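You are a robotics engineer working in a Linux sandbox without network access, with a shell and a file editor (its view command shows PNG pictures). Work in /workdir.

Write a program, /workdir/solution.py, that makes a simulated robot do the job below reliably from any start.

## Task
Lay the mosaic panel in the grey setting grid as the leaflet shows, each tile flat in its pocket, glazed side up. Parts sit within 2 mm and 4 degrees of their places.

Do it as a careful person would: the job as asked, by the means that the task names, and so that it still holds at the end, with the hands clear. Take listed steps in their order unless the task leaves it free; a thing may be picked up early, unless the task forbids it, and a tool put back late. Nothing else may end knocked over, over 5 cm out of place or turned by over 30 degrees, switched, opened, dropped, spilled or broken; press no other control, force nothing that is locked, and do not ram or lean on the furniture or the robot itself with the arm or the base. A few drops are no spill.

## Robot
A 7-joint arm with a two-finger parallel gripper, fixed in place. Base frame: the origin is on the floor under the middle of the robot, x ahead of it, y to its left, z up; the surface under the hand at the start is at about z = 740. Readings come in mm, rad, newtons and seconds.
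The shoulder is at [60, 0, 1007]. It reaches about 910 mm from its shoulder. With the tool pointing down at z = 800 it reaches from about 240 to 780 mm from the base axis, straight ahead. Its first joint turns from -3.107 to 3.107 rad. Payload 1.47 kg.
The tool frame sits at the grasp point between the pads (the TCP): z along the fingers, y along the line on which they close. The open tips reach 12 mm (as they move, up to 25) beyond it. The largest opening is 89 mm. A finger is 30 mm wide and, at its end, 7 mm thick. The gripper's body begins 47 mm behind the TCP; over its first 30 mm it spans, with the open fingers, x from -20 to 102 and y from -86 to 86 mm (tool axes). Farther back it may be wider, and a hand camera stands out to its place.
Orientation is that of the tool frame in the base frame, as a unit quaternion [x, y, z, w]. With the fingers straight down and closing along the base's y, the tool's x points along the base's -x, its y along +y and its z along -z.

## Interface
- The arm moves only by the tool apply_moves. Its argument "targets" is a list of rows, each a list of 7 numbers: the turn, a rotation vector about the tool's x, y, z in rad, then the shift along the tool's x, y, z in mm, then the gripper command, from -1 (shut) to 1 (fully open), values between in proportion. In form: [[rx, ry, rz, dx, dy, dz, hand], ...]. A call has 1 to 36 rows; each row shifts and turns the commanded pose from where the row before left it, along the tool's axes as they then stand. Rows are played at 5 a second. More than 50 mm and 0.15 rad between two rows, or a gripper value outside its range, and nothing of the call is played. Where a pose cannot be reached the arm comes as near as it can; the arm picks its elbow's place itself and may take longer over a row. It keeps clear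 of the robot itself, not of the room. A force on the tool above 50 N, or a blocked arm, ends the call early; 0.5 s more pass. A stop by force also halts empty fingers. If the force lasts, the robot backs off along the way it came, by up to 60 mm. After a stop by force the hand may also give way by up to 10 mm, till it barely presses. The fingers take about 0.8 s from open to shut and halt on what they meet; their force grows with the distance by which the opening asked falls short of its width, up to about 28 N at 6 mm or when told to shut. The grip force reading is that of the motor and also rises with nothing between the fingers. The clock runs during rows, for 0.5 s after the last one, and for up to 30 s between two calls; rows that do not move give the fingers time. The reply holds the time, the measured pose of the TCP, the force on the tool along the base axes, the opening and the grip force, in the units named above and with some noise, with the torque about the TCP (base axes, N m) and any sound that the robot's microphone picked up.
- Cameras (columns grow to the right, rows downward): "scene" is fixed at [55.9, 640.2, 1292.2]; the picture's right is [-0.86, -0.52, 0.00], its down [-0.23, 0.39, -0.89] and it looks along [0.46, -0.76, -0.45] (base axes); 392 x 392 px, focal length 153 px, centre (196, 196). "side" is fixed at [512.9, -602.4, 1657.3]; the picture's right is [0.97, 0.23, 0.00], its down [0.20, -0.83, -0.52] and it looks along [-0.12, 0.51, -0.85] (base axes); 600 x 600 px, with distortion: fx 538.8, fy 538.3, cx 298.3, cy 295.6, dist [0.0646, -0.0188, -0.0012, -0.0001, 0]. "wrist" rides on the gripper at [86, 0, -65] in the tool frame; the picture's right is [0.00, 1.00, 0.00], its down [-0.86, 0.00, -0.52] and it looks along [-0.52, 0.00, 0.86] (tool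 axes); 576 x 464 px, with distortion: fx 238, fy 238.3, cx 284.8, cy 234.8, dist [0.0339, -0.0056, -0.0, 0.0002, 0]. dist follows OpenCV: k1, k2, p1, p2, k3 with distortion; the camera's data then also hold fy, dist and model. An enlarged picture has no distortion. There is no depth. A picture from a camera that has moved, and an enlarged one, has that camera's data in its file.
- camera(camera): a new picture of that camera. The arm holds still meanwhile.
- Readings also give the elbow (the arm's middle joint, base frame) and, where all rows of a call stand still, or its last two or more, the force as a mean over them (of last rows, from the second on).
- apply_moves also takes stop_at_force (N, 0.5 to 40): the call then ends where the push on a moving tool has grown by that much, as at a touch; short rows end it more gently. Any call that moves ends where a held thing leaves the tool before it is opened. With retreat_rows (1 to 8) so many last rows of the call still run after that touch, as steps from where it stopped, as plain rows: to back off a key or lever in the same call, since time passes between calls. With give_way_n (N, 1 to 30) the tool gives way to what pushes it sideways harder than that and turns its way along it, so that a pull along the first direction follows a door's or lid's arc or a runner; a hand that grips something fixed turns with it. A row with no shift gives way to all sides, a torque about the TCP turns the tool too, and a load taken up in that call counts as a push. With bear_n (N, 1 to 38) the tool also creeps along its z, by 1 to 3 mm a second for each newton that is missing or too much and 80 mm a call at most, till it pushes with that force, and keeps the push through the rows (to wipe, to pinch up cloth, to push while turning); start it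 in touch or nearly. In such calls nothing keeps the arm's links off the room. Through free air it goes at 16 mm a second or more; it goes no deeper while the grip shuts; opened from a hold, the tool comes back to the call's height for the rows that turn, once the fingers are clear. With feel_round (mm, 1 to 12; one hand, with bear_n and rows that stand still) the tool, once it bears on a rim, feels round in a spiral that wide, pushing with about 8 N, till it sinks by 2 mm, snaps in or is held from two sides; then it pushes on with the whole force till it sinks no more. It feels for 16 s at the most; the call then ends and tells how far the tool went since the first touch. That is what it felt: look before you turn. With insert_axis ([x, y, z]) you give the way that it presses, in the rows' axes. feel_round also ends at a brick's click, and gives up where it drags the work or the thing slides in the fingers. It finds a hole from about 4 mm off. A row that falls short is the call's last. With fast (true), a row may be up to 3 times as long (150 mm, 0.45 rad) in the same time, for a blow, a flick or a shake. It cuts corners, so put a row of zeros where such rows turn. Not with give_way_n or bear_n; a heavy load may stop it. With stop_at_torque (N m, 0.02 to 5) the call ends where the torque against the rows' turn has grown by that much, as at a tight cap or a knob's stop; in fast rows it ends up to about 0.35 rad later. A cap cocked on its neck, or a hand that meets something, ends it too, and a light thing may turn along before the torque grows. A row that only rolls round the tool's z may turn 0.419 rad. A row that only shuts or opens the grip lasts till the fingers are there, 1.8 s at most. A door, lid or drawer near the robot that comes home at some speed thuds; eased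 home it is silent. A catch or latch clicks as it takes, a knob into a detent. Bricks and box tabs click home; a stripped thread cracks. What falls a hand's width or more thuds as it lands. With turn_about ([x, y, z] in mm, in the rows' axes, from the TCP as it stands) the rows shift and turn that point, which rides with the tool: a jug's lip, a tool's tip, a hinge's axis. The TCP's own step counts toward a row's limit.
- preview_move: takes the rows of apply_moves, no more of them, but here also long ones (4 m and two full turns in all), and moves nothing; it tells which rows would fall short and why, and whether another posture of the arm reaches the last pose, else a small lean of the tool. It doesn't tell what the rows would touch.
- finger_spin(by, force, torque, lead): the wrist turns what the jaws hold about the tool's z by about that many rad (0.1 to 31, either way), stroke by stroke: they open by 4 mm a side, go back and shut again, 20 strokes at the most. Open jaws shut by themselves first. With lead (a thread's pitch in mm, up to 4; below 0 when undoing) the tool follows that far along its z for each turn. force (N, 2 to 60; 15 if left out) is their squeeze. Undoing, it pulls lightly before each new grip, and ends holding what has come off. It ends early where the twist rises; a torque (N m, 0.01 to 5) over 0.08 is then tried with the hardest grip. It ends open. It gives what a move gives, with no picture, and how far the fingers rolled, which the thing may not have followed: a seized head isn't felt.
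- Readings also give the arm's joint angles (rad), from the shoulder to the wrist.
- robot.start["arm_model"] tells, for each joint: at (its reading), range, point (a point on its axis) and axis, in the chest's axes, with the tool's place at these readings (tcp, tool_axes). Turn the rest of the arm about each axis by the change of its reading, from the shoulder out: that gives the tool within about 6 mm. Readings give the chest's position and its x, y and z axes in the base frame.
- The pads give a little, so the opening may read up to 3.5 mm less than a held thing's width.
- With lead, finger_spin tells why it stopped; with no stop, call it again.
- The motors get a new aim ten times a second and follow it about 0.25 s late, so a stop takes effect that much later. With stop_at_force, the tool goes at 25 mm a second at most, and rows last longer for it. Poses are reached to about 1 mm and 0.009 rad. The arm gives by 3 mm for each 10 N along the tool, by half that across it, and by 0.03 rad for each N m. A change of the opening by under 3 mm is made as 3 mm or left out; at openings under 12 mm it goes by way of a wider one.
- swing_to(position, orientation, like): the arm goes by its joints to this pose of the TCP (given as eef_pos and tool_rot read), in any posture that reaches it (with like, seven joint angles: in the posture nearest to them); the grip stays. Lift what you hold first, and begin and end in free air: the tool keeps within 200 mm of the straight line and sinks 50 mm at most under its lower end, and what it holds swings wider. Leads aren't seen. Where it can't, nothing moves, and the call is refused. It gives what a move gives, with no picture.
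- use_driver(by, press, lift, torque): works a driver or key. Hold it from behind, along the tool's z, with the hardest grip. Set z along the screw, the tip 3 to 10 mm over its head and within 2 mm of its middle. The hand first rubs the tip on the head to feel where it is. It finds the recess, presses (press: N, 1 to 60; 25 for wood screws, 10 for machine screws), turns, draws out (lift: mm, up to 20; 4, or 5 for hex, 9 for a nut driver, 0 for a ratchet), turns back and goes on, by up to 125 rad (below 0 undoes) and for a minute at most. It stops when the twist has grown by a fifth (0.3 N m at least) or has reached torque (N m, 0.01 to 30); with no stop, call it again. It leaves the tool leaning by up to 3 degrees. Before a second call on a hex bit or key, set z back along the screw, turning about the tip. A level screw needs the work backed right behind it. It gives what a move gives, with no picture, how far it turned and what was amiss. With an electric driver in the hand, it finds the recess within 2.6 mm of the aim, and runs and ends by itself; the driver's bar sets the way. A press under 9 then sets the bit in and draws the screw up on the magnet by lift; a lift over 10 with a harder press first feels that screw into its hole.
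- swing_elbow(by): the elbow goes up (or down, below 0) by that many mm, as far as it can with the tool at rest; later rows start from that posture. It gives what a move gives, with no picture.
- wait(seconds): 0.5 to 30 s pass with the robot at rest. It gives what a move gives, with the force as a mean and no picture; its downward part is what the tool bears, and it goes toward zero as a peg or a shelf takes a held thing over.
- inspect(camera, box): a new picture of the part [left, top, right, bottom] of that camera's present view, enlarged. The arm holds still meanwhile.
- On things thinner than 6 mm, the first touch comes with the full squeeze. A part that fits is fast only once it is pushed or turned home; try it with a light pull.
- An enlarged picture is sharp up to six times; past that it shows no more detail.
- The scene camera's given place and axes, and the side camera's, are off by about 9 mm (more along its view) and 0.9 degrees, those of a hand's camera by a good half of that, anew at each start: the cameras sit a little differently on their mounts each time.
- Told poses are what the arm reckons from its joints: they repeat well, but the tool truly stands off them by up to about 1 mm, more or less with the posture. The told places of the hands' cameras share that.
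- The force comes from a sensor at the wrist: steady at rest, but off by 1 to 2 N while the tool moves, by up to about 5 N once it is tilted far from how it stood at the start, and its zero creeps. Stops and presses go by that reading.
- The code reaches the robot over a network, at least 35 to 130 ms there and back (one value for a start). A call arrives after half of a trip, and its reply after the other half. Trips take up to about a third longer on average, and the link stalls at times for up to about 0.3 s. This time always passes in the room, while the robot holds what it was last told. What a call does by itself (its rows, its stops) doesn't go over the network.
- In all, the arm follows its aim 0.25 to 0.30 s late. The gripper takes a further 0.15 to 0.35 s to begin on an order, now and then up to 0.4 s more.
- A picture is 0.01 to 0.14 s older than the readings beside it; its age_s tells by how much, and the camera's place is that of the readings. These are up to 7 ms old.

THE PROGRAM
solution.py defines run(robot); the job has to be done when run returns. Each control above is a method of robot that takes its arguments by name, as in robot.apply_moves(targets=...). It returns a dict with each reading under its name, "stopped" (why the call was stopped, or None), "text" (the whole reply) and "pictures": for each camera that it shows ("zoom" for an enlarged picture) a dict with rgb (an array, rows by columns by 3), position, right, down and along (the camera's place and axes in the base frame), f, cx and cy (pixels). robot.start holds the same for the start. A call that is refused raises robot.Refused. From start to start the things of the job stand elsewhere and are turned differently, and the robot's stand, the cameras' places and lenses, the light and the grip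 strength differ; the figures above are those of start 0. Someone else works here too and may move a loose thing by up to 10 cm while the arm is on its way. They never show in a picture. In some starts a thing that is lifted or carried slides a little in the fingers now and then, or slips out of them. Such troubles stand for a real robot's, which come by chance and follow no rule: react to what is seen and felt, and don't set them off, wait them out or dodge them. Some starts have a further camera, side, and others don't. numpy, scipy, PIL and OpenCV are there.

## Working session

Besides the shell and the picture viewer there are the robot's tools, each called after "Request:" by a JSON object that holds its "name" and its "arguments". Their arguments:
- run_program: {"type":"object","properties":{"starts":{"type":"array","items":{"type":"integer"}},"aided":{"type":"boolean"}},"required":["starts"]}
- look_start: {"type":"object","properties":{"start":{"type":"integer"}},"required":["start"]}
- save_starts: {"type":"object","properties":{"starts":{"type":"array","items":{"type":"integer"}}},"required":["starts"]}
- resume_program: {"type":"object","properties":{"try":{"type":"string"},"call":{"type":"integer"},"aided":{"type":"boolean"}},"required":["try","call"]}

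Start 0 reads:
t: 0.0
eef_pos: [449.7, 109.3, 1003.0]
tool_rot: [0.001, 1.0, 0.0, 0.0]
ft_force: [0.0, 0.0, 0.0]
moment: [0.0, 0.0, 0.0]
width: 88.7
finger_force: 0.0
joint angles: [1.667, -0.698, -1.101, 2.145, -0.621, 1.398, -2.335]
elbow: [122.9, -164.9, 1247.1]
chest position: [0.2, -0.0, 1007.1]
chest axes: [[1.0, -0.0002, 0.0], [0.0002, 1.0, 0.0], [0.0, 0.0, 1.0]]
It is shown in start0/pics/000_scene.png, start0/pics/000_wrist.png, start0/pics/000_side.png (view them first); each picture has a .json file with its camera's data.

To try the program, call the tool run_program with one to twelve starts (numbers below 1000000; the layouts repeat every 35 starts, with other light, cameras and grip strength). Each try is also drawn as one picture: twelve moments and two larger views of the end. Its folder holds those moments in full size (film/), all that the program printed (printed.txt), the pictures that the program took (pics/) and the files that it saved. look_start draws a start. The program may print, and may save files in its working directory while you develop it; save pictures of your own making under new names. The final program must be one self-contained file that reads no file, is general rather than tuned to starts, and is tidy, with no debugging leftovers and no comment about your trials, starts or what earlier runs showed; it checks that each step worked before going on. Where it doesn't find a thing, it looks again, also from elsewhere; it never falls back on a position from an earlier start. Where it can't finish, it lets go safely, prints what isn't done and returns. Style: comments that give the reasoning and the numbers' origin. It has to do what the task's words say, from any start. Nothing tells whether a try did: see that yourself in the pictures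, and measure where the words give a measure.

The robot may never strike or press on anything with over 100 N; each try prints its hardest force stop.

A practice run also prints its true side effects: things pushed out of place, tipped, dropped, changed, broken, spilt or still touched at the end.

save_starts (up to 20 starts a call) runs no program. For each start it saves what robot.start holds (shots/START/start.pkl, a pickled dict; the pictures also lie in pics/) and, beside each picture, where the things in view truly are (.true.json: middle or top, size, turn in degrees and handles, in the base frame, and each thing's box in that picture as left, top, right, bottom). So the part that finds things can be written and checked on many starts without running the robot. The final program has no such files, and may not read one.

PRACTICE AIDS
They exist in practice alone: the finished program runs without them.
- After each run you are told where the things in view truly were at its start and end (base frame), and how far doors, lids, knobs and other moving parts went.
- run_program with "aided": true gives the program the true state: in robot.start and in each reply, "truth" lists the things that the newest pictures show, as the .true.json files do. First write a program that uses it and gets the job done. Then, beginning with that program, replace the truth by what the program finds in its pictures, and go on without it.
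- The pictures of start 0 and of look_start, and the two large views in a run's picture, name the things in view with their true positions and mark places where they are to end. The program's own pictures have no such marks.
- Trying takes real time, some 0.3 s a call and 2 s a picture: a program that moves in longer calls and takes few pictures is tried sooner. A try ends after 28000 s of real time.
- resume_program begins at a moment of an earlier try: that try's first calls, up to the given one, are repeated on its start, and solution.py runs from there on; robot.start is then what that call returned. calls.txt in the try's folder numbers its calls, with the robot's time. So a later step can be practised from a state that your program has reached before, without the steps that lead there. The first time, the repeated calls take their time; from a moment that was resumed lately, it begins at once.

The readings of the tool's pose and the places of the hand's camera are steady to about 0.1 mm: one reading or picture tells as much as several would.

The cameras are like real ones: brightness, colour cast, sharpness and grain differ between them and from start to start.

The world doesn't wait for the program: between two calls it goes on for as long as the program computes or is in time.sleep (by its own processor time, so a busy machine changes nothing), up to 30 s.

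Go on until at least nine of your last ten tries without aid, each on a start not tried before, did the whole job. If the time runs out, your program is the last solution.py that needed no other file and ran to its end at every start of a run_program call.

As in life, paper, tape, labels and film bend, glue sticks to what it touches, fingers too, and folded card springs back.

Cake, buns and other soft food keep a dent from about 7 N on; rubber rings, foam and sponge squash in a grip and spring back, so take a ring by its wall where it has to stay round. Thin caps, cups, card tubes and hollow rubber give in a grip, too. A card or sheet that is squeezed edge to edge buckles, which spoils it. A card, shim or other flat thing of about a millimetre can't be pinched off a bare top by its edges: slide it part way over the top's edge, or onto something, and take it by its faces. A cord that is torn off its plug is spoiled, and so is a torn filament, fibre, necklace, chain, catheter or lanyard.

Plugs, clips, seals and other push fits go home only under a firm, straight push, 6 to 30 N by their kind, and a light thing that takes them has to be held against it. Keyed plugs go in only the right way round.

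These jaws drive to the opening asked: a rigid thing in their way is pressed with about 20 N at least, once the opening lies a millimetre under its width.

```bash
cd /workdir; ls -laR . | head -50; for f in start0/pics/*.json; do echo $f; cat $f; echo; done
```

```text
.:
total 16
drwxr-xr-x  4 agent agent 4096 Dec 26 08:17 .
drwxr-xr-x 22 root  root  4096 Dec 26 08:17 ..
drwxr-xr-x  2 agent agent 4096 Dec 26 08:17 pics
drwxr-xr-x  3 agent agent 4096 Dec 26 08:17 start0

./pics:
total 8
drwxr-xr-x 2 agent agent 4096 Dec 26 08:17 .
drwxr-xr-x 4 agent agent 4096 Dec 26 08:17 ..

./start0:
total 12
drwxr-xr-x 3 agent agent 4096 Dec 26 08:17 .
drwxr-xr-x 4 agent agent 4096 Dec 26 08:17 ..
drwxr-xr-x 2 agent agent 4096 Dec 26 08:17 pics

./start0/pics:
total 1100
drwxr-xr-x 2 agent agent   4096 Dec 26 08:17 .
drwxr-xr-x 3 agent agent   4096 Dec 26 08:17 ..
-rw-r--r-- 1 agent agent    196 Jan  1  1970 000_scene.json
-rw-r--r-- 1 agent agent 221072 Jan  1  1970 000_scene.png
-rw-r--r-- 1 agent agent    275 Jan  1  1970 000_side.json
-rw-r--r-- 1 agent agent 499794 Jan  1  1970 000_side.png
-rw-r--r-- 1 agent agent    270 Jan  1  1970 000_wrist.json
-rw-r--r-- 1 agent agent 378793 Jan  1  1970 000_wrist.png
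start0/pics/000_scene.json
{"position": [55.9, 640.2, 1292.2], "right": [-0.8567, -0.5158, 0.0], "down": [-0.2327, 0.3865, -0.8925], "along": [0.4604, -0.7646, -0.4511], "f": 152.6, "cx": 196.0, "cy": 196.0, "age_s": 0.042}
start0/pics/000_side.json
{"position": [512.9, -602.4, 1657.3], "right": [0.9724, 0.2331, 0.0], "down": [0.1988, -0.8292, -0.5224], "along": [-0.1218, 0.508, -0.8527], "f": 538.8, "cx": 298.3, "cy": 295.6, "fy": 538.3, "dist": [0.0646, -0.0188, -0.0012, -0.0001, 0], "model": "radial", "age_s": 0.022}
start0/pics/000_wrist.json
{"position": [363.4, 108.8, 1066.2], "right": [0.0013, 1.0, -0.0024], "down": [0.8554, 0.0001, 0.5179], "along": [0.5179, -0.0027, -0.8554], "f": 238.0, "cx": 284.8, "cy": 234.8, "fy": 238.3, "dist": [0.0339, -0.0056, -0.0, 0.0002, 0], "model": "radial", "age_s": 0.047}
```

View /workdir/start0/pics/000_scene.png

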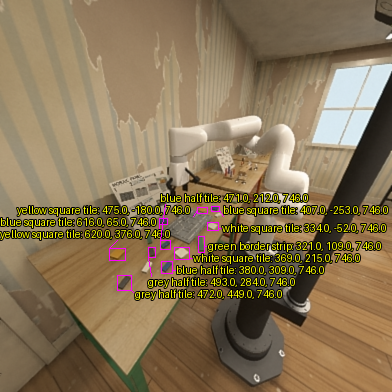

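View /workdir/start0/pics/000_wrist.png

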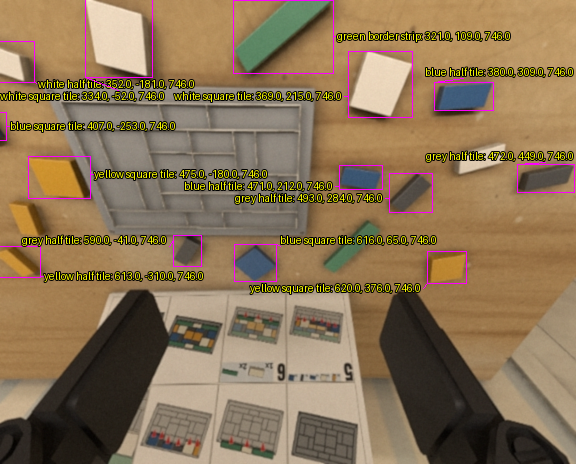

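View /workdir/start0/pics/000_side.png

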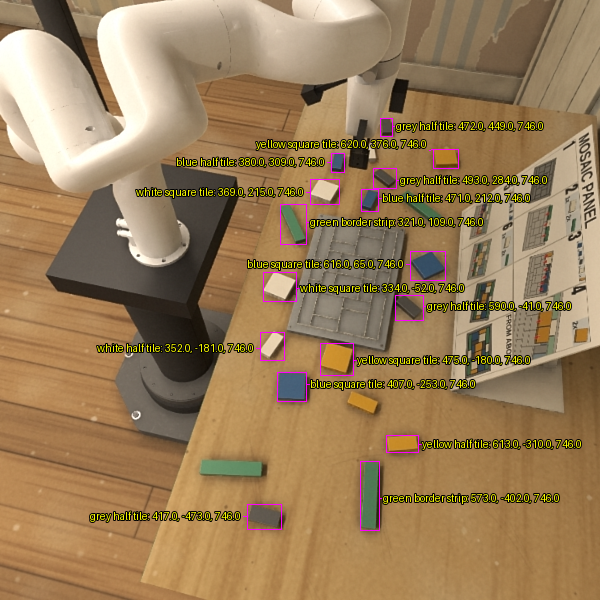

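Request:
{"name": "save_starts", "arguments": {"starts": [0,1,2,3,4,5,6,7,8,9,10,11,12,13,14,15,16,17,18,19]}}

```text
shots/0: start.pkl, pics/000_scene.true.json, pics/000_wrist.true.json, pics/000_side.true.json
shots/1: start.pkl, pics/000_scene.true.json, pics/000_wrist.true.json, pics/000_side.true.json
shots/2: start.pkl, pics/000_scene.true.json, pics/000_wrist.true.json, pics/000_side.true.json
shots/3: start.pkl, pics/000_scene.true.json, pics/000_wrist.true.json, pics/000_side.true.json
shots/4: start.pkl, pics/000_scene.true.json, pics/000_wrist.true.json, pics/000_side.true.json
shots/5: start.pkl, pics/000_scene.true.json, pics/000_wrist.true.json, pics/000_side.true.json
shots/6: start.pkl, pics/000_scene.true.json, pics/000_wrist.true.json, pics/000_side.true.json
shots/7: start.pkl, pics/000_scene.true.json, pics/000_wrist.true.json, pics/000_side.true.json
shots/8: start.pkl, pics/000_scene.true.json, pics/000_wrist.true.json, pics/000_side.true.json
shots/9: start.pkl, pics/000_scene.true.json, pics/000_wrist.true.json, pics/000_side.true.json
shots/10: start.pkl, pics/000_scene.true.json, pics/000_wrist.true.json, pics/000_side.true.json
shots/11: start.pkl, pics/000_scene.true.json, pics/000_wrist.true.json, pics/000_side.true.json
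shots/12: start.pkl, pics/000_scene.true.json, pics/000_wrist.true.json, pics/000_side.true.json
shots/13: start.pkl, pics/000_scene.true.json, pics/000_wrist.true.json, pics/000_side.true.json
shots/14: start.pkl, pics/000_scene.true.json, pics/000_wrist.true.json, pics/000_side.true.json
shots/15: start.pkl, pics/000_scene.true.json, pics/000_wrist.true.json, pics/000_side.true.json
shots/16: start.pkl, pics/000_scene.true.json, pics/000_wrist.true.json, pics/000_side.true.json
shots/17: start.pkl, pics/000_scene.true.json, pics/000_wrist.true.json, pics/000_side.true.json
shots/18: start.pkl, pics/000_scene.true.json, pics/000_wrist.true.json, pics/000_side.true.json
shots/19: start.pkl, pics/000_scene.true.json, pics/000_wrist.true.json, pics/000_side.true.json
```

```bash
cd /workdir; nproc; free -g; python3 -c "import numpy, scipy, cv2, PIL, sys; print(sys.version, numpy.__version__, scipy.__version__, cv2.__version__, PIL.__version__)"; pip list 2>/dev/null | head -50
```

```text
2
               total        used        free      shared  buff/cache   available
Mem:               3           0           3           0           0           3
Swap:              0           0           0
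3.13.15 (main, Aug  5 2026, 12:25:43) [GCC 15.3.0] 2.3.5 1.16.1 4.12.0 12.3.0
```

Request:
{"name": "save_starts", "arguments": {"starts": [20,21,22,23,24,25,26,27,28,29,30,31,32,33,34,35,36,37,38,39]}}

```text
shots/20: start.pkl, pics/000_scene.true.json, pics/000_wrist.true.json, pics/000_side.true.json
shots/21: start.pkl, pics/000_scene.true.json, pics/000_wrist.true.json, pics/000_side.true.json
shots/22: start.pkl, pics/000_scene.true.json, pics/000_wrist.true.json, pics/000_side.true.json
shots/23: start.pkl, pics/000_scene.true.json, pics/000_wrist.true.json, pics/000_side.true.json
shots/24: start.pkl, pics/000_scene.true.json, pics/000_wrist.true.json, pics/000_side.true.json
shots/25: start.pkl, pics/000_scene.true.json, pics/000_wrist.true.json, pics/000_side.true.json
shots/26: start.pkl, pics/000_scene.true.json, pics/000_wrist.true.json, pics/000_side.true.json
shots/27: start.pkl, pics/000_scene.true.json, pics/000_wrist.true.json, pics/000_side.true.json
shots/28: start.pkl, pics/000_scene.true.json, pics/000_wrist.true.json, pics/000_side.true.json
shots/29: start.pkl, pics/000_scene.true.json, pics/000_wrist.true.json, pics/000_side.true.json
shots/30: start.pkl, pics/000_scene.true.json, pics/000_wrist.true.json, pics/000_side.true.json
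shots/31: start.pkl, pics/000_scene.true.json, pics/000_wrist.true.json, pics/000_side.true.json
shots/32: start.pkl, pics/000_scene.true.json, pics/000_wrist.true.json, pics/000_side.true.json
shots/33: start.pkl, pics/000_scene.true.json, pics/000_wrist.true.json, pics/000_side.true.json
shots/34: start.pkl, pics/000_scene.true.json, pics/000_wrist.true.json, pics/000_side.true.json
shots/35: start.pkl, pics/000_scene.true.json, pics/000_wrist.true.json, pics/000_side.true.json
shots/36: start.pkl, pics/000_scene.true.json, pics/000_wrist.true.json, pics/000_side.true.json
shots/37: start.pkl, pics/000_scene.true.json, pics/000_wrist.true.json, pics/000_side.true.json
shots/38: start.pkl, pics/000_scene.true.json, pics/000_wrist.true.json, pics/000_side.true.json
shots/39: start.pkl, pics/000_scene.true.json, pics/000_wrist.true.json, pics/000_side.true.json
```

```bash
cd /workdir; ls -R shots/0; cat shots/0/pics/000_side.true.json; echo; python3 -c "
import pickle
d=pickle.load(open('shots/0/start.pkl','rb'))
for k,v in d.items():
    if k=='pictures':
        for c,p in v.items():
            print(c,{a:(b.shape if a=='rgb' else b) for a,b in p.items()})
    else: print(k,repr(v))
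"
```

```text
shots/0:
pics
start.pkl

shots/0/pics:
000_scene.json
000_scene.png
000_scene.true.json
000_side.json
000_side.png
000_side.true.json
000_wrist.json
000_wrist.png
000_wrist.true.json
{"time_s": 0.0, "things": [{"name": "green border strip", "centre": [573.0, -402.0, 746.0], "size": [101.0, 23.0, 12.0], "yaw": -84.0, "tilt": 0, "foot_top_z": [740.0, 752.0], "box": [360, 461, 379, 530]}, {"name": "white half tile", "centre": [352.0, -181.0, 746.0], "size": [49.0, 23.0, 12.0], "yaw": -108.0, "tilt": 0, "foot_top_z": [740.0, 752.0], "box": [260, 332, 284, 360]}, {"name": "green border strip", "centre": [321.0, 109.0, 746.0], "size": [101.0, 23.0, 12.0], "yaw": 123.0, "tilt": 0, "foot_top_z": [740.0, 752.0], "box": [280, 204, 306, 244]}, {"name": "yellow half tile", "centre": [613.0, -310.0, 746.0], "size": [49.0, 23.0, 12.0], "yaw": -162.0, "tilt": 0, "foot_top_z": [740.0, 752.0], "box": [386, 435, 418, 452]}, {"name": "white square tile", "centre": [369.0, 215.0, 746.0], "size": [49.0, 49.0, 12.0], "yaw": 77.0, "tilt": 0, "foot_top_z": [740.0, 752.0], "box": [310, 179, 339, 204]}, {"name": "grey half tile", "centre": [417.0, -473.0, 746.0], "size": [49.0, 23.0, 12.0], "yaw": 0.0, "tilt": 0, "foot_top_z": [740.0, 752.0], "box": [247, 504, 281, 529]}, {"name": "blue half tile", "centre": [380.0, 309.0, 746.0], "size": [49.0, 23.0, 12.0], "yaw": 93.0, "tilt": 0, "foot_top_z": [740.0, 752.0], "box": [331, 153, 344, 172]}, {"name": "grey half tile", "centre": [590.0, -41.0, 746.0], "size": [49.0, 23.0, 12.0], "yaw": -35.0, "tilt": 0, "foot_top_z": [740.0, 752.0], "box": [395, 295, 423, 320]}, {"name": "blue square tile", "centre": [407.0, -253.0, 746.0], "size": [49.0, 49.0, 12.0], "yaw": 10.0, "tilt": 0, "foot_top_z": [740.0, 752.0], "box": [277, 372, 306, 401]},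 {"name": "yellow square tile", "centre": [475.0, -180.0, 746.0], "size": [49.0, 49.0, 12.0], "yaw": -94.0, "tilt": 0, "foot_top_z": [740.0, 752.0], "box": [320, 343, 353, 375]}, {"name": "yellow square tile", "centre": [620.0, 376.0, 746.0], "size": [49.0, 49.0, 12.0], "yaw": 104.0, "tilt": 0, "foot_top_z": [740.0, 752.0], "box": [433, 149, 458, 168]}, {"name": "blue square tile", "centre": [616.0, 65.0, 746.0], "size": [49.0, 49.0, 12.0], "yaw": -49.0, "tilt": 0, "foot_top_z": [740.0, 752.0], "box": [410, 251, 445, 280]}, {"name": "grey half tile", "centre": [493.0, 284.0, 746.0], "size": [49.0, 23.0, 12.0], "yaw": -34.0, "tilt": 0, "foot_top_z": [740.0, 752.0], "box": [373, 168, 396, 188]}, {"name": "blue half tile", "centre": [471.0, 212.0, 746.0], "size": [49.0, 23.0, 12.0], "yaw": 81.0, "tilt": 0, "foot_top_z": [740.0, 752.0], "box": [361, 189, 378, 211]}, {"name": "grey half tile", "centre": [472.0, 449.0, 746.0], "size": [49.0, 23.0, 12.0], "yaw": -77.0, "tilt": 0, "foot_top_z": [740.0, 752.0], "box": [380, 118, 392, 136]}, {"name": "white square tile", "centre": [334.0, -52.0, 746.0], "size": [49.0, 49.0, 12.0], "yaw": -102.0, "tilt": 0, "foot_top_z": [740.0, 752.0], "box": [263, 272, 296, 301]}]}
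stopped None
text 't: 0.0\neef_pos: [449.7, 109.3, 1003.0]\ntool_rot: [0.001, 1.0, 0.0, 0.0]\nft_force: [0.0, 0.0, 0.0]\nmoment: [0.0, 0.0, 0.0]\nwidth: 88.7\nfinger_force: 0.0\njoint angles: [1.667, -0.698, -1.101, 2.145, -0.621, 1.398, -2.335]\nelbow: [122.9, -164.9, 1247.1]\nchest position: [0.2, -0.0, 1007.1]\nchest axes: [[1.0, -0.0002, 0.0], [0.0002, 1.0, 0.0], [0.0, 0.0, 1.0]]'
t 0.0
eef_pos [449.7, 109.3, 1003.0]
tool_rot [0.001, 1.0, 0.0, 0.0]
ft_force [0.0, 0.0, 0.0]
moment [0.0, 0.0, 0.0]
width 88.7
finger_force 0.0
joint angles [1.667, -0.698, -1.101, 2.145, -0.621, 1.398, -2.335]
elbow [122.9, -164.9, 1247.1]
chest position [0.2, -0.0, 1007.1]
chest axes [[1.0, -0.0002, 0.0], [0.0002, 1.0, 0.0], [0.0, 0.0, 1.0]]
scene {'position': array([  55.9,  640.2, 1292.2]), 'right': array([-0.8567, -0.5158,  0.    ]), 'down': array([-0.2327,  0.3865, -0.8925]), 'along': array([ 0.4604, -0.7646, -0.4511]), 'f': 152.6, 'cx': 196.0, 'cy': 196.0, 'age_s': 0.042, 'rgb': (392, 392, 3)}
wrist {'position': array([ 363.4,  108.8, 1066.2]), 'right': array([ 0.0013,  1.    , -0.0024]), 'down': array([8.554e-01, 1.000e-04, 5.179e-01]), 'along': array([ 0.5179, -0.0027, -0.8554]), 'f': 238.0, 'cx': 284.8, 'cy': 234.8, 'fy': 238.3, 'dist': array([ 0.0339, -0.0056, -0.    ,  0.0002,  0.    ]), 'model': 'radial', 'age_s': 0.047, 'rgb': (464, 576, 3)}
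side {'position': array([ 512.9, -602.4, 1657.3]), 'right': array([0.9724, 0.2331, 0.    ]), 'down': array([ 0.1988, -0.8292, -0.5224]), 'along': array([-0.1218,  0.508 , -0.8527]), 'f': 538.8, 'cx': 298.3, 'cy': 295.6, 'fy': 538.3, 'dist': array([ 0.0646, -0.0188, -0.0012, -0.0001,  0.    ]), 'model': 'radial', 'age_s': 0.022, 'rgb': (600, 600, 3)}
arm_model {'at': [1.66749, -0.69848, -1.10113, 2.14553, -0.62186, 1.39818, -2.33612], 'range': [[-3.05433, 3.05433], [-2.02458, 2.05949], [-3.05433, 3.05433], [-0.05236, 3.15905], [-3.05433, 3.05433], [-1.65806, 3.10669], [-3.05433, 3.05433]], 'point': [[60.0, 0.0, 0.0], [60.0, 0.0, 0.0], [78.2, -187.5, 224.4], [123.0, -164.9, 239.7], [397.0, 54.7, 242.8], [397.0, 54.7, 242.8], [449.7, 109.4, 145.8]], 'axis': [[0.0, 0.0, 1.0], [-0.9953, -0.0966, 0.0], [0.0621, -0.64, 0.7658], [-0.5164, 0.636, 0.5734], [0.6832, 0.7097, -0.172], [-0.7205, 0.6934, -0.0005], [0.0002, -0.0005, -1.0]], 'slides': [False, False, False, False, False, False, False], 'tcp': [449.8, 109.3, -4.0], 'tool_axes': [[-1.0, 0.0009, -0.0002], [0.0009, 1.0, -0.0005], [0.0002, -0.0005, -1.0]]}
```

```bash
cd /workdir; mkdir -p dev; cat > dev/mont.py <<'E'
import pickle, numpy as np, cv2, sys
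def mont(ims, cols):
    h=max(i.shape[0] for i in ims); w=max(i.shape[1] for i in ims)
    rows=(len(ims)+cols-1)//cols
    out=np.zeros((rows*h,cols*w,3),np.uint8)
    for k,i in enumerate(ims):
        out[(k//cols)*h:(k//cols)*h+i.shape[0],(k%cols)*w:(k%cols)*w+i.shape[1]]=i
    return out
if __name__=='__main__':
    for s in range(40):
        d=pickle.load(open(f'shots/{s}/start.pkl','rb'))
        print(s,d['eef_pos'],d['tool_rot'],list(d['pictures']),d['chest position'], d['joint angles'])
    for g in range(0,36,9):
        ims=[]
        for s in range(g,g+9):
            d=pickle.load(open(f'shots/{s}/start.pkl','rb'))
            im=d['pictures']['wrist']['rgb'].copy()
            cv2.putText(im,str(s),(5,455),0,1,(255,0,0),2)
            ims.append(im)
        cv2.imwrite(f'dev/w{g}.png',mont(ims,3)[:,:,::-1])
E
python3 dev/mont.py
```

```text
0 [449.7, 109.3, 1003.0] [0.001, 1.0, 0.0, 0.0] ['scene', 'wrist', 'side'] [0.2, -0.0, 1007.1] [1.667, -0.698, -1.101, 2.145, -0.621, 1.398, -2.335]
1 [358.0, -0.8, 1088.0] [0.0, 1.0, 0.0, 0.0] ['scene', 'wrist', 'side'] [-0.2, 0.1, 1007.0] [1.349, -1.049, -0.717, 2.176, -0.628, 1.827, -2.386]
2 [328.1, 277.5, 994.8] [0.0, 1.0, 0.0, 0.0] ['scene', 'wrist', 'side'] [0.1, -0.1, 1007.2] [0.777, -0.298, 0.023, 2.265, 0.007, 1.175, -2.346]
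3 [376.3, 108.7, 1086.3] [0.0, 1.0, 0.0, 0.0] ['scene', 'wrist', 'side'] [-0.0, -0.0, 1006.9] [1.166, -0.623, -0.588, 2.143, -0.33, 1.539, -2.463]
4 [204.5, 361.3, 1007.7] [0.0, 1.0, 0.0, 0.001] ['scene', 'wrist', 'side'] [-0.2, -0.0, 1007.2] [1.204, -0.297, -0.01, 2.227, -0.005, 1.21, -1.946]
5 [475.5, -242.9, 988.6] [0.0, 1.0, 0.0, 0.0] ['scene', 'wrist', 'side'] [-0.0, -0.0, 1007.1] [-0.291, 0.026, -0.241, 1.95, 0.007, 1.168, 2.608]
6 [416.8, 71.0, 1025.3] [0.0, 1.0, 0.0, 0.0] ['scene', 'wrist', 'side'] [-0.1, 0.1, 1007.2] [1.47, -0.796, -0.929, 2.211, -0.611, 1.497, -2.372]
7 [452.3, -284.1, 1034.0] [0.0, 1.0, 0.0, 0.0] ['scene', 'wrist', 'side'] [-0.1, -0.1, 1007.0] [-0.606, 0.017, -0.023, 1.829, 0.0, 1.295, 2.515]
8 [427.0, -179.0, 1007.1] [0.0, 1.0, 0.0, 0.0] ['scene', 'wrist', 'side'] [0.0, 0.1, 1007.0] [-0.658, -0.234, 0.187, 2.166, 0.045, 1.204, 2.648]
9 [404.7, -27.3, 1072.1] [0.0, 1.0, 0.0, -0.001] ['scene', 'wrist', 'side'] [-0.1, 0.1, 1006.9] [1.26, -0.89, -0.845, 2.121, -0.625, 1.682, -2.578]
10 [483.4, -226.4, 980.5] [0.0, 1.0, 0.0, 0.0] ['scene', 'wrist', 'side'] [0.1, 0.1, 1007.0] [-0.239, 0.028, -0.255, 1.97, 0.009, 1.145, 2.644]
11 [369.7, 128.8, 1010.4] [0.0, 1.0, 0.0, 0.0] ['scene', 'wrist', 'side'] [-0.2, 0.1, 1006.9] [1.19, -0.627, -0.634, 2.356, -0.365, 1.328, -2.396]
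12 [422.0, 162.4, 1073.5] [0.001, 1.0, 0.0, 0.0] ['scene', 'wrist', 'side'] [0.1, 0.1, 1006.9] [1.232, -0.372, -0.668, 2.016, -0.229, 1.426, -2.508]
13 [412.0, -196.0, 1084.6] [-0.001, 1.0, -0.001, 0.001] ['scene', 'wrist', 'side'] [-0.1, -0.2, 1007.1] [-0.757, -0.264, 0.213, 1.972, 0.056, 1.426, 2.581]
14 [388.7, -251.1, 1063.8] [0.0, 1.0, 0.0, 0.0] ['scene', 'wrist', 'side'] [-0.0, -0.1, 1007.1] [-0.618, -0.223, -0.03, 1.998, -0.007, 1.367, 2.496]
15 [351.1, 118.4, 1062.9] [0.0, 1.0, 0.0, 0.0] ['scene', 'wrist', 'side'] [-0.2, -0.0, 1007.1] [1.14, -0.686, -0.532, 2.265, -0.328, 1.494, -2.405]
16 [459.8, -53.9, 1070.1] [0.0, 1.0, 0.0, 0.0] ['scene', 'wrist', 'side'] [-0.1, -0.0, 1007.2] [-1.656, -0.801, 1.033, 1.96, 0.667, 1.648, 2.407]
17 [480.0, 96.5, 1024.1] [-0.001, 1.0, 0.0, 0.001] ['scene', 'wrist', 'side'] [0.1, 0.1, 1006.9] [1.66, -0.564, -1.166, 2.021, -0.522, 1.389, -2.482]
18 [169.7, 336.6, 1041.2] [0.0, 1.0, 0.0, -0.001] ['scene', 'wrist', 'side'] [-0.1, 0.1, 1007.0] [1.274, -0.426, -0.016, 2.239, -0.005, 1.328, -1.88]
19 [348.0, 323.9, 992.5] [0.0, 1.0, 0.0, 0.0] ['scene', 'wrist', 'side'] [0.1, -0.1, 1007.0] [0.819, -0.136, 0.024, 2.117, 0.003, 1.161, -2.3]
20 [441.6, 136.7, 1022.1] [0.0, 1.0, 0.0, 0.0] ['scene', 'wrist', 'side'] [-0.0, -0.2, 1007.1] [1.639, -0.592, -1.038, 2.11, -0.511, 1.388, -2.353]
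21 [265.1, 433.5, 1037.9] [0.0, 1.0, 0.0, -0.001] ['scene', 'wrist', 'side'] [-0.1, 0.0, 1007.0] [1.086, 0.002, 0.042, 1.834, 0.0, 1.306, -2.012]
22 [336.7, 128.1, 1064.4] [0.0, 1.0, 0.0, 0.0] ['scene', 'wrist', 'side'] [0.3, 0.0, 1007.0] [1.028, -0.67, -0.419, 2.288, -0.257, 1.484, -2.428]
23 [457.7, -68.2, 1034.2] [0.001, 1.0, 0.002, 0.0] ['scene', 'wrist', 'side'] [0.1, -0.1, 1007.0] [-1.67, -0.817, 1.072, 2.058, 0.698, 1.56, 2.361]
24 [456.6, -37.9, 1072.0] [-0.001, 1.0, -0.001, 0.001] ['scene', 'wrist', 'side'] [-0.0, -0.0, 1007.1] [1.365, -0.761, -1.009, 1.977, -0.625, 1.62, -2.669]
25 [95.6, 416.5, 1084.5] [0.0, 1.0, 0.0, 0.0] ['scene', 'wrist', 'side'] [-0.1, 0.1, 1007.0] [1.48, -0.204, 0.005, 1.922, 0.002, 1.424, -1.658]
26 [221.0, 362.9, 1082.5] [-0.001, 1.0, 0.001, 0.001] ['scene', 'wrist', 'side'] [-0.2, -0.2, 1006.9] [1.126, -0.278, 0.024, 1.997, 0.005, 1.419, -1.997]
27 [38.6, 488.0, 1047.6] [0.0, 1.0, 0.0, 0.0] ['scene', 'wrist', 'side'] [0.1, 0.0, 1007.1] [1.602, 0.03, 0.01, 1.775, 0.0, 1.337, -1.527]
28 [309.7, 342.5, 1018.2] [0.001, 1.0, 0.001, 0.0] ['scene', 'wrist', 'side'] [0.1, 0.1, 1007.2] [0.932, -0.182, 0.007, 2.087, 0.002, 1.234, -2.203]
29 [488.4, -215.3, 996.0] [0.0, 1.0, 0.0, -0.001] ['scene', 'wrist', 'side'] [-0.1, -0.1, 1007.2] [-0.442, 0.016, -0.024, 1.937, 0.0, 1.189, 2.676]
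30 [456.7, 76.6, 996.1] [0.001, 1.0, 0.0, 0.0] ['scene', 'wrist', 'side'] [0.1, 0.1, 1007.0] [1.614, -0.742, -1.117, 2.159, -0.663, 1.407, -2.386]
31 [252.6, -446.5, 1082.8] [0.0, 1.0, 0.0, 0.001] ['scene', 'wrist', 'side'] [0.1, 0.1, 1007.0] [-1.155, 0.028, -0.009, 1.677, 0.002, 1.436, 1.977]
32 [426.6, -297.4, 1040.4] [0.0, 1.0, 0.001, 0.0] ['scene', 'wrist', 'side'] [0.0, -0.1, 1007.0] [-0.667, -0.024, -0.016, 1.857, 0.002, 1.309, 2.459]
33 [418.5, 267.7, 1019.1] [0.0, 1.0, 0.0, 0.0] ['scene', 'wrist', 'side'] [0.1, 0.2, 1007.0] [0.646, -0.101, -0.003, 2.004, -0.002, 1.241, -2.499]
34 [458.9, 61.6, 1028.9] [0.001, 1.0, 0.0, 0.0] ['scene', 'wrist', 'side'] [0.1, 0.0, 1007.2] [1.597, -0.757, -1.072, 2.08, -0.649, 1.503, -2.417]
35 [270.7, -258.6, 978.1] [0.0, 1.0, 0.0, 0.0] ['scene', 'wrist', 'side'] [-0.1, -0.1, 1007.0] [-0.88, -0.475, -0.005, 2.459, -0.003, 1.157, 2.257]
36 [381.9, -87.5, 1081.4] [0.0, 1.0, 0.0, 0.0] ['scene', 'wrist', 'side'] [0.0, 0.1, 1007.0] [-1.574, -0.902, 0.798, 2.126, 0.604, 1.71, 2.229]
37 [247.7, 315.2, 1081.9] [-0.001, 1.0, 0.0, 0.0] ['scene', 'wrist', 'side'] [0.1, -0.1, 1007.0] [1.03, -0.377, 0.002, 2.086, 0.0, 1.433, -2.11]
38 [455.5, -13.4, 990.4] [0.0, 1.0, 0.0, 0.0] ['scene', 'wrist', 'side'] [-0.0, 0.1, 1007.2] [1.367, -0.766, -1.1, 2.197, -0.677, 1.403, -2.595]
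39 [422.1, 79.8, 1010.7] [0.0, 1.0, 0.0, 0.0] ['scene', 'wrist', 'side'] [0.1, -0.1, 1007.0] [1.499, -0.778, -0.969, 2.231, -0.621, 1.449, -2.358]
```

View /workdir/dev/w0.png

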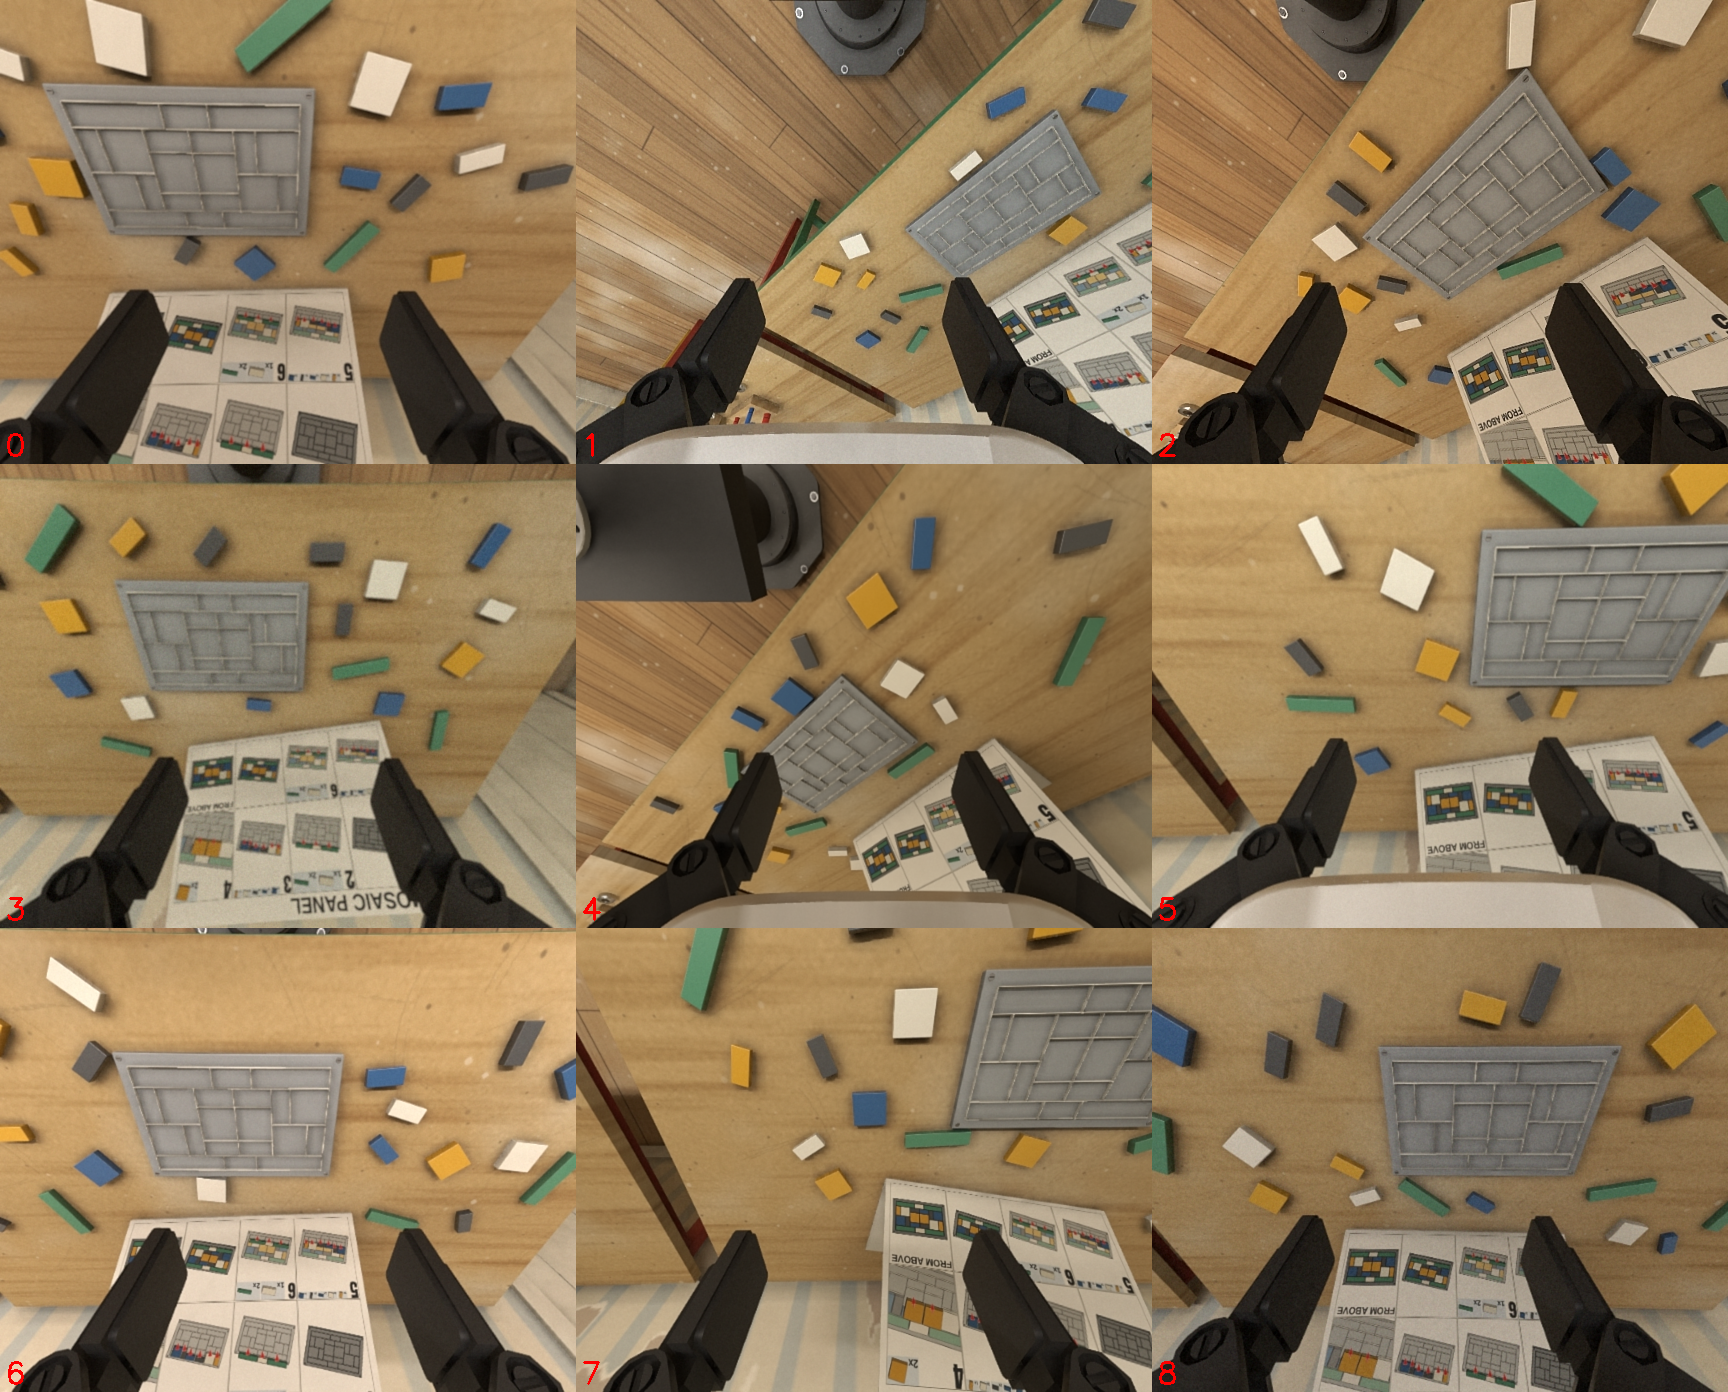

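```bash
cd /workdir; cat > dev/m2.py <<'E'
import sys; sys.path.insert(0,'dev')
from mont import *
import json
from scipy.spatial.transform import Rotation as R
for g in range(0,36,9):
    ims=[]
    for s in range(g,g+9):
        d=pickle.load(open(f'shots/{s}/start.pkl','rb'))
        im=d['pictures']['side']['rgb'].copy()
        cv2.putText(im,str(s),(5,455),0,1,(255,0,0),2)
        ims.append(im)
    cv2.imwrite(f'dev/s{g}.png',mont(ims,3)[:,:,::-1])
for s in range(40):
    d=pickle.load(open(f'shots/{s}/start.pkl','rb'))
    w=d['pictures']['wrist']
    Rm=R.from_quat(d['tool_rot']).as_matrix()
    print(s,np.round(Rm.T@(w['position']-d['eef_pos']),1),np.round(Rm.T@w['along'],3),np.round(Rm.T@w['right'],3),w['f'],w['rgb'].shape,w.get('dist'))
E
python3 dev/m2.py
```

```text
0 [ 86.3  -0.7 -63.2] [-0.518 -0.002  0.855] [0.001 1.    0.002] 238.0 (464, 576, 3) [ 0.0339 -0.0056 -0.      0.0002  0.    ]
1 [ 86.1  -0.4 -63.4] [-0.517  0.     0.856] [0.002 1.    0.001] 238.0 (464, 576, 3) [ 0.0339 -0.0056 -0.      0.0002  0.    ]
2 [ 86.4  -0.1 -63.5] [-0.516  0.001  0.857] [ 0.     1.    -0.001] 238.0 (464, 576, 3) [ 0.0339 -0.0056 -0.      0.0002  0.    ]
3 [ 86.5   0.4 -63.4] [-0.516 -0.001  0.856] [-0.001  1.     0.001] 238.0 (464, 576, 3) [ 0.0339 -0.0056 -0.      0.0002  0.    ]
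4 [ 86.   -0.1 -63.6] [-0.515  0.     0.857] [-0.     1.    -0.001] 238.0 (464, 576, 3) [ 0.0339 -0.0056 -0.      0.0002  0.    ]
5 [ 86.8  -0.1 -63.4] [-0.518  0.     0.856] [ 0.  1. -0.] 238.0 (464, 576, 3) [ 0.0339 -0.0056 -0.      0.0002  0.    ]
6 [ 85.8   0.4 -63.8] [-0.515  0.     0.857] [ 0.  1. -0.] 238.0 (464, 576, 3) [ 0.0339 -0.0056 -0.      0.0002  0.    ]
7 [ 86.9  -0.1 -63.3] [-0.518 -0.001  0.856] [-0.001  1.     0.   ] 238.0 (464, 576, 3) [ 0.0339 -0.0056 -0.      0.0002  0.    ]
8 [ 86.7   0.4 -63.4] [-0.517  0.     0.856] [ 0.  1. -0.] 238.0 (464, 576, 3) [ 0.0339 -0.0056 -0.      0.0002  0.    ]
9 [ 86.   -0.5 -63.1] [-0.519  0.     0.855] [-0.     1.    -0.001] 238.0 (464, 576, 3) [ 0.0339 -0.0056 -0.      0.0002  0.    ]
10 [ 86.6  -0.4 -63.4] [-0.517  0.     0.856] [-0.  1. -0.] 238.0 (464, 576, 3) [ 0.0339 -0.0056 -0.      0.0002  0.    ]
11 [ 85.7   0.3 -63.7] [-0.517  0.001  0.856] [-0.001  1.    -0.002] 238.0 (464, 576, 3) [ 0.0339 -0.0056 -0.      0.0002  0.    ]
12 [ 86.8  -0.2 -63.4] [-0.516  0.002  0.856] [ 0.002  1.    -0.002] 238.0 (464, 576, 3) [ 0.0339 -0.0056 -0.      0.0002  0.    ]
13 [ 86.4   0.4 -63.3] [-0.517  0.001  0.856] [ 0.     1.    -0.001] 238.0 (464, 576, 3) [ 0.0339 -0.0056 -0.      0.0002  0.    ]
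14 [ 86.3  -0.3 -63.6] [-0.517 -0.001  0.856] [-0.001  1.     0.   ] 238.0 (464, 576, 3) [ 0.0339 -0.0056 -0.      0.0002  0.    ]
15 [ 86.6   0.2 -63. ] [-0.516  0.002  0.856] [-0.     1.    -0.002] 238.0 (464, 576, 3) [ 0.0339 -0.0056 -0.      0.0002  0.    ]
16 [ 85.9  -0.6 -63.8] [-0.515  0.001  0.857] [ 0.001  1.    -0.   ] 238.0 (464, 576, 3) [ 0.0339 -0.0056 -0.      0.0002  0.    ]
17 [ 86.5  -0.4 -63.4] [-0.516  0.002  0.857] [ 0.     1.    -0.002] 238.0 (464, 576, 3) [ 0.0339 -0.0056 -0.      0.0002  0.    ]
18 [ 87.   -0.7 -63.2] [-0.516 -0.     0.857] [0.001 1.    0.001] 238.0 (464, 576, 3) [ 0.0339 -0.0056 -0.      0.0002  0.    ]
19 [ 85.5  -0.2 -61.1] [-0.517  0.002  0.856] [ 0.001  1.    -0.002] 238.0 (464, 576, 3) [ 0.0339 -0.0056 -0.      0.0002  0.    ]
20 [ 87.    0.5 -63.6] [-0.515 -0.     0.857] [-0.001  1.    -0.   ] 238.0 (464, 576, 3) [ 0.0339 -0.0056 -0.      0.0002  0.    ]
21 [ 86.1  -0.4 -63. ] [-0.519 -0.     0.855] [0.001 1.    0.001] 238.0 (464, 576, 3) [ 0.0339 -0.0056 -0.      0.0002  0.    ]
22 [ 86.2   0.5 -63.3] [-0.518  0.002  0.856] [ 0.001  1.    -0.001] 238.0 (464, 576, 3) [ 0.0339 -0.0056 -0.      0.0002  0.    ]
23 [ 86.9  -0.2 -63.6] [-0.517 -0.001  0.856] [0.002 1.    0.002] 238.0 (464, 576, 3) [ 0.0339 -0.0056 -0.      0.0002  0.    ]
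24 [ 87.4  -0.3 -62.9] [-0.518  0.002  0.855] [-0.     1.    -0.002] 238.0 (464, 576, 3) [ 0.0339 -0.0056 -0.      0.0002  0.    ]
25 [ 86.8   0.3 -63.3] [-0.517  0.001  0.856] [0.003 1.    0.001] 238.0 (464, 576, 3) [ 0.0339 -0.0056 -0.      0.0002  0.    ]
26 [ 86.4  -0.4 -63.7] [-0.518  0.001  0.855] [ 0.001  1.    -0.   ] 238.0 (464, 576, 3) [ 0.0339 -0.0056 -0.      0.0002  0.    ]
27 [ 86.6   0.2 -63.5] [-0.517 -0.     0.856] [-0.  1.  0.] 238.0 (464, 576, 3) [ 0.0339 -0.0056 -0.      0.0002  0.    ]
28 [ 85.6  -0.4 -63.5] [-0.517  0.001  0.856] [0.002 1.    0.   ] 238.0 (464, 576, 3) [ 0.0339 -0.0056 -0.      0.0002  0.    ]
29 [ 85.7   0.  -63.1] [-0.517  0.001  0.856] [ 0.001  1.    -0.001] 238.0 (464, 576, 3) [ 0.0339 -0.0056 -0.      0.0002  0.    ]
30 [ 86.1   0.1 -63.7] [-0.517 -0.002  0.856] [-0.001  1.     0.002] 238.0 (464, 576, 3) [ 0.0339 -0.0056 -0.      0.0002  0.    ]
31 [ 86.7   0.3 -63.4] [-0.517  0.001  0.856] [ 0.001  1.    -0.   ] 238.0 (464, 576, 3) [ 0.0339 -0.0056 -0.      0.0002  0.    ]
32 [ 86.8   0.5 -63.4] [-0.517  0.     0.856] [ 0.  1. -0.] 238.0 (464, 576, 3) [ 0.0339 -0.0056 -0.      0.0002  0.    ]
33 [ 86.7  -0.3 -62.4] [-0.517 -0.003  0.856] [-0.001  1.     0.003] 238.0 (464, 576, 3) [ 0.0339 -0.0056 -0.      0.0002  0.    ]
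34 [ 85.6  -0.3 -63.2] [-0.517  0.001  0.856] [ 0.     1.    -0.001] 238.0 (464, 576, 3) [ 0.0339 -0.0056 -0.      0.0002  0.    ]
35 [ 86.6  -0.4 -63. ] [-0.518  0.002  0.856] [ 0.001  1.    -0.002] 238.0 (464, 576, 3) [ 0.0339 -0.0056 -0.      0.0002  0.    ]
36 [ 86.3   0.7 -63.4] [-0.518  0.001  0.856] [ 0.001  1.    -0.   ] 238.0 (464, 576, 3) [ 0.0339 -0.0056 -0.      0.0002  0.    ]
37 [ 86.1  -0.4 -63.4] [-0.516 -0.001  0.856] [-0.001  1.     0.   ] 238.0 (464, 576, 3) [ 0.0339 -0.0056 -0.      0.0002  0.    ]
38 [ 86.5   0.6 -63.5] [-0.518 -0.001  0.856] [-0.001  1.     0.   ] 238.0 (464, 576, 3) [ 0.0339 -0.0056 -0.      0.0002  0.    ]
39 [ 86.3  -0.5 -63.7] [-0.517  0.001  0.856] [ 0.001  1.    -0.001] 238.0 (464, 576, 3) [ 0.0339 -0.0056 -0.      0.0002  0.    ]
```

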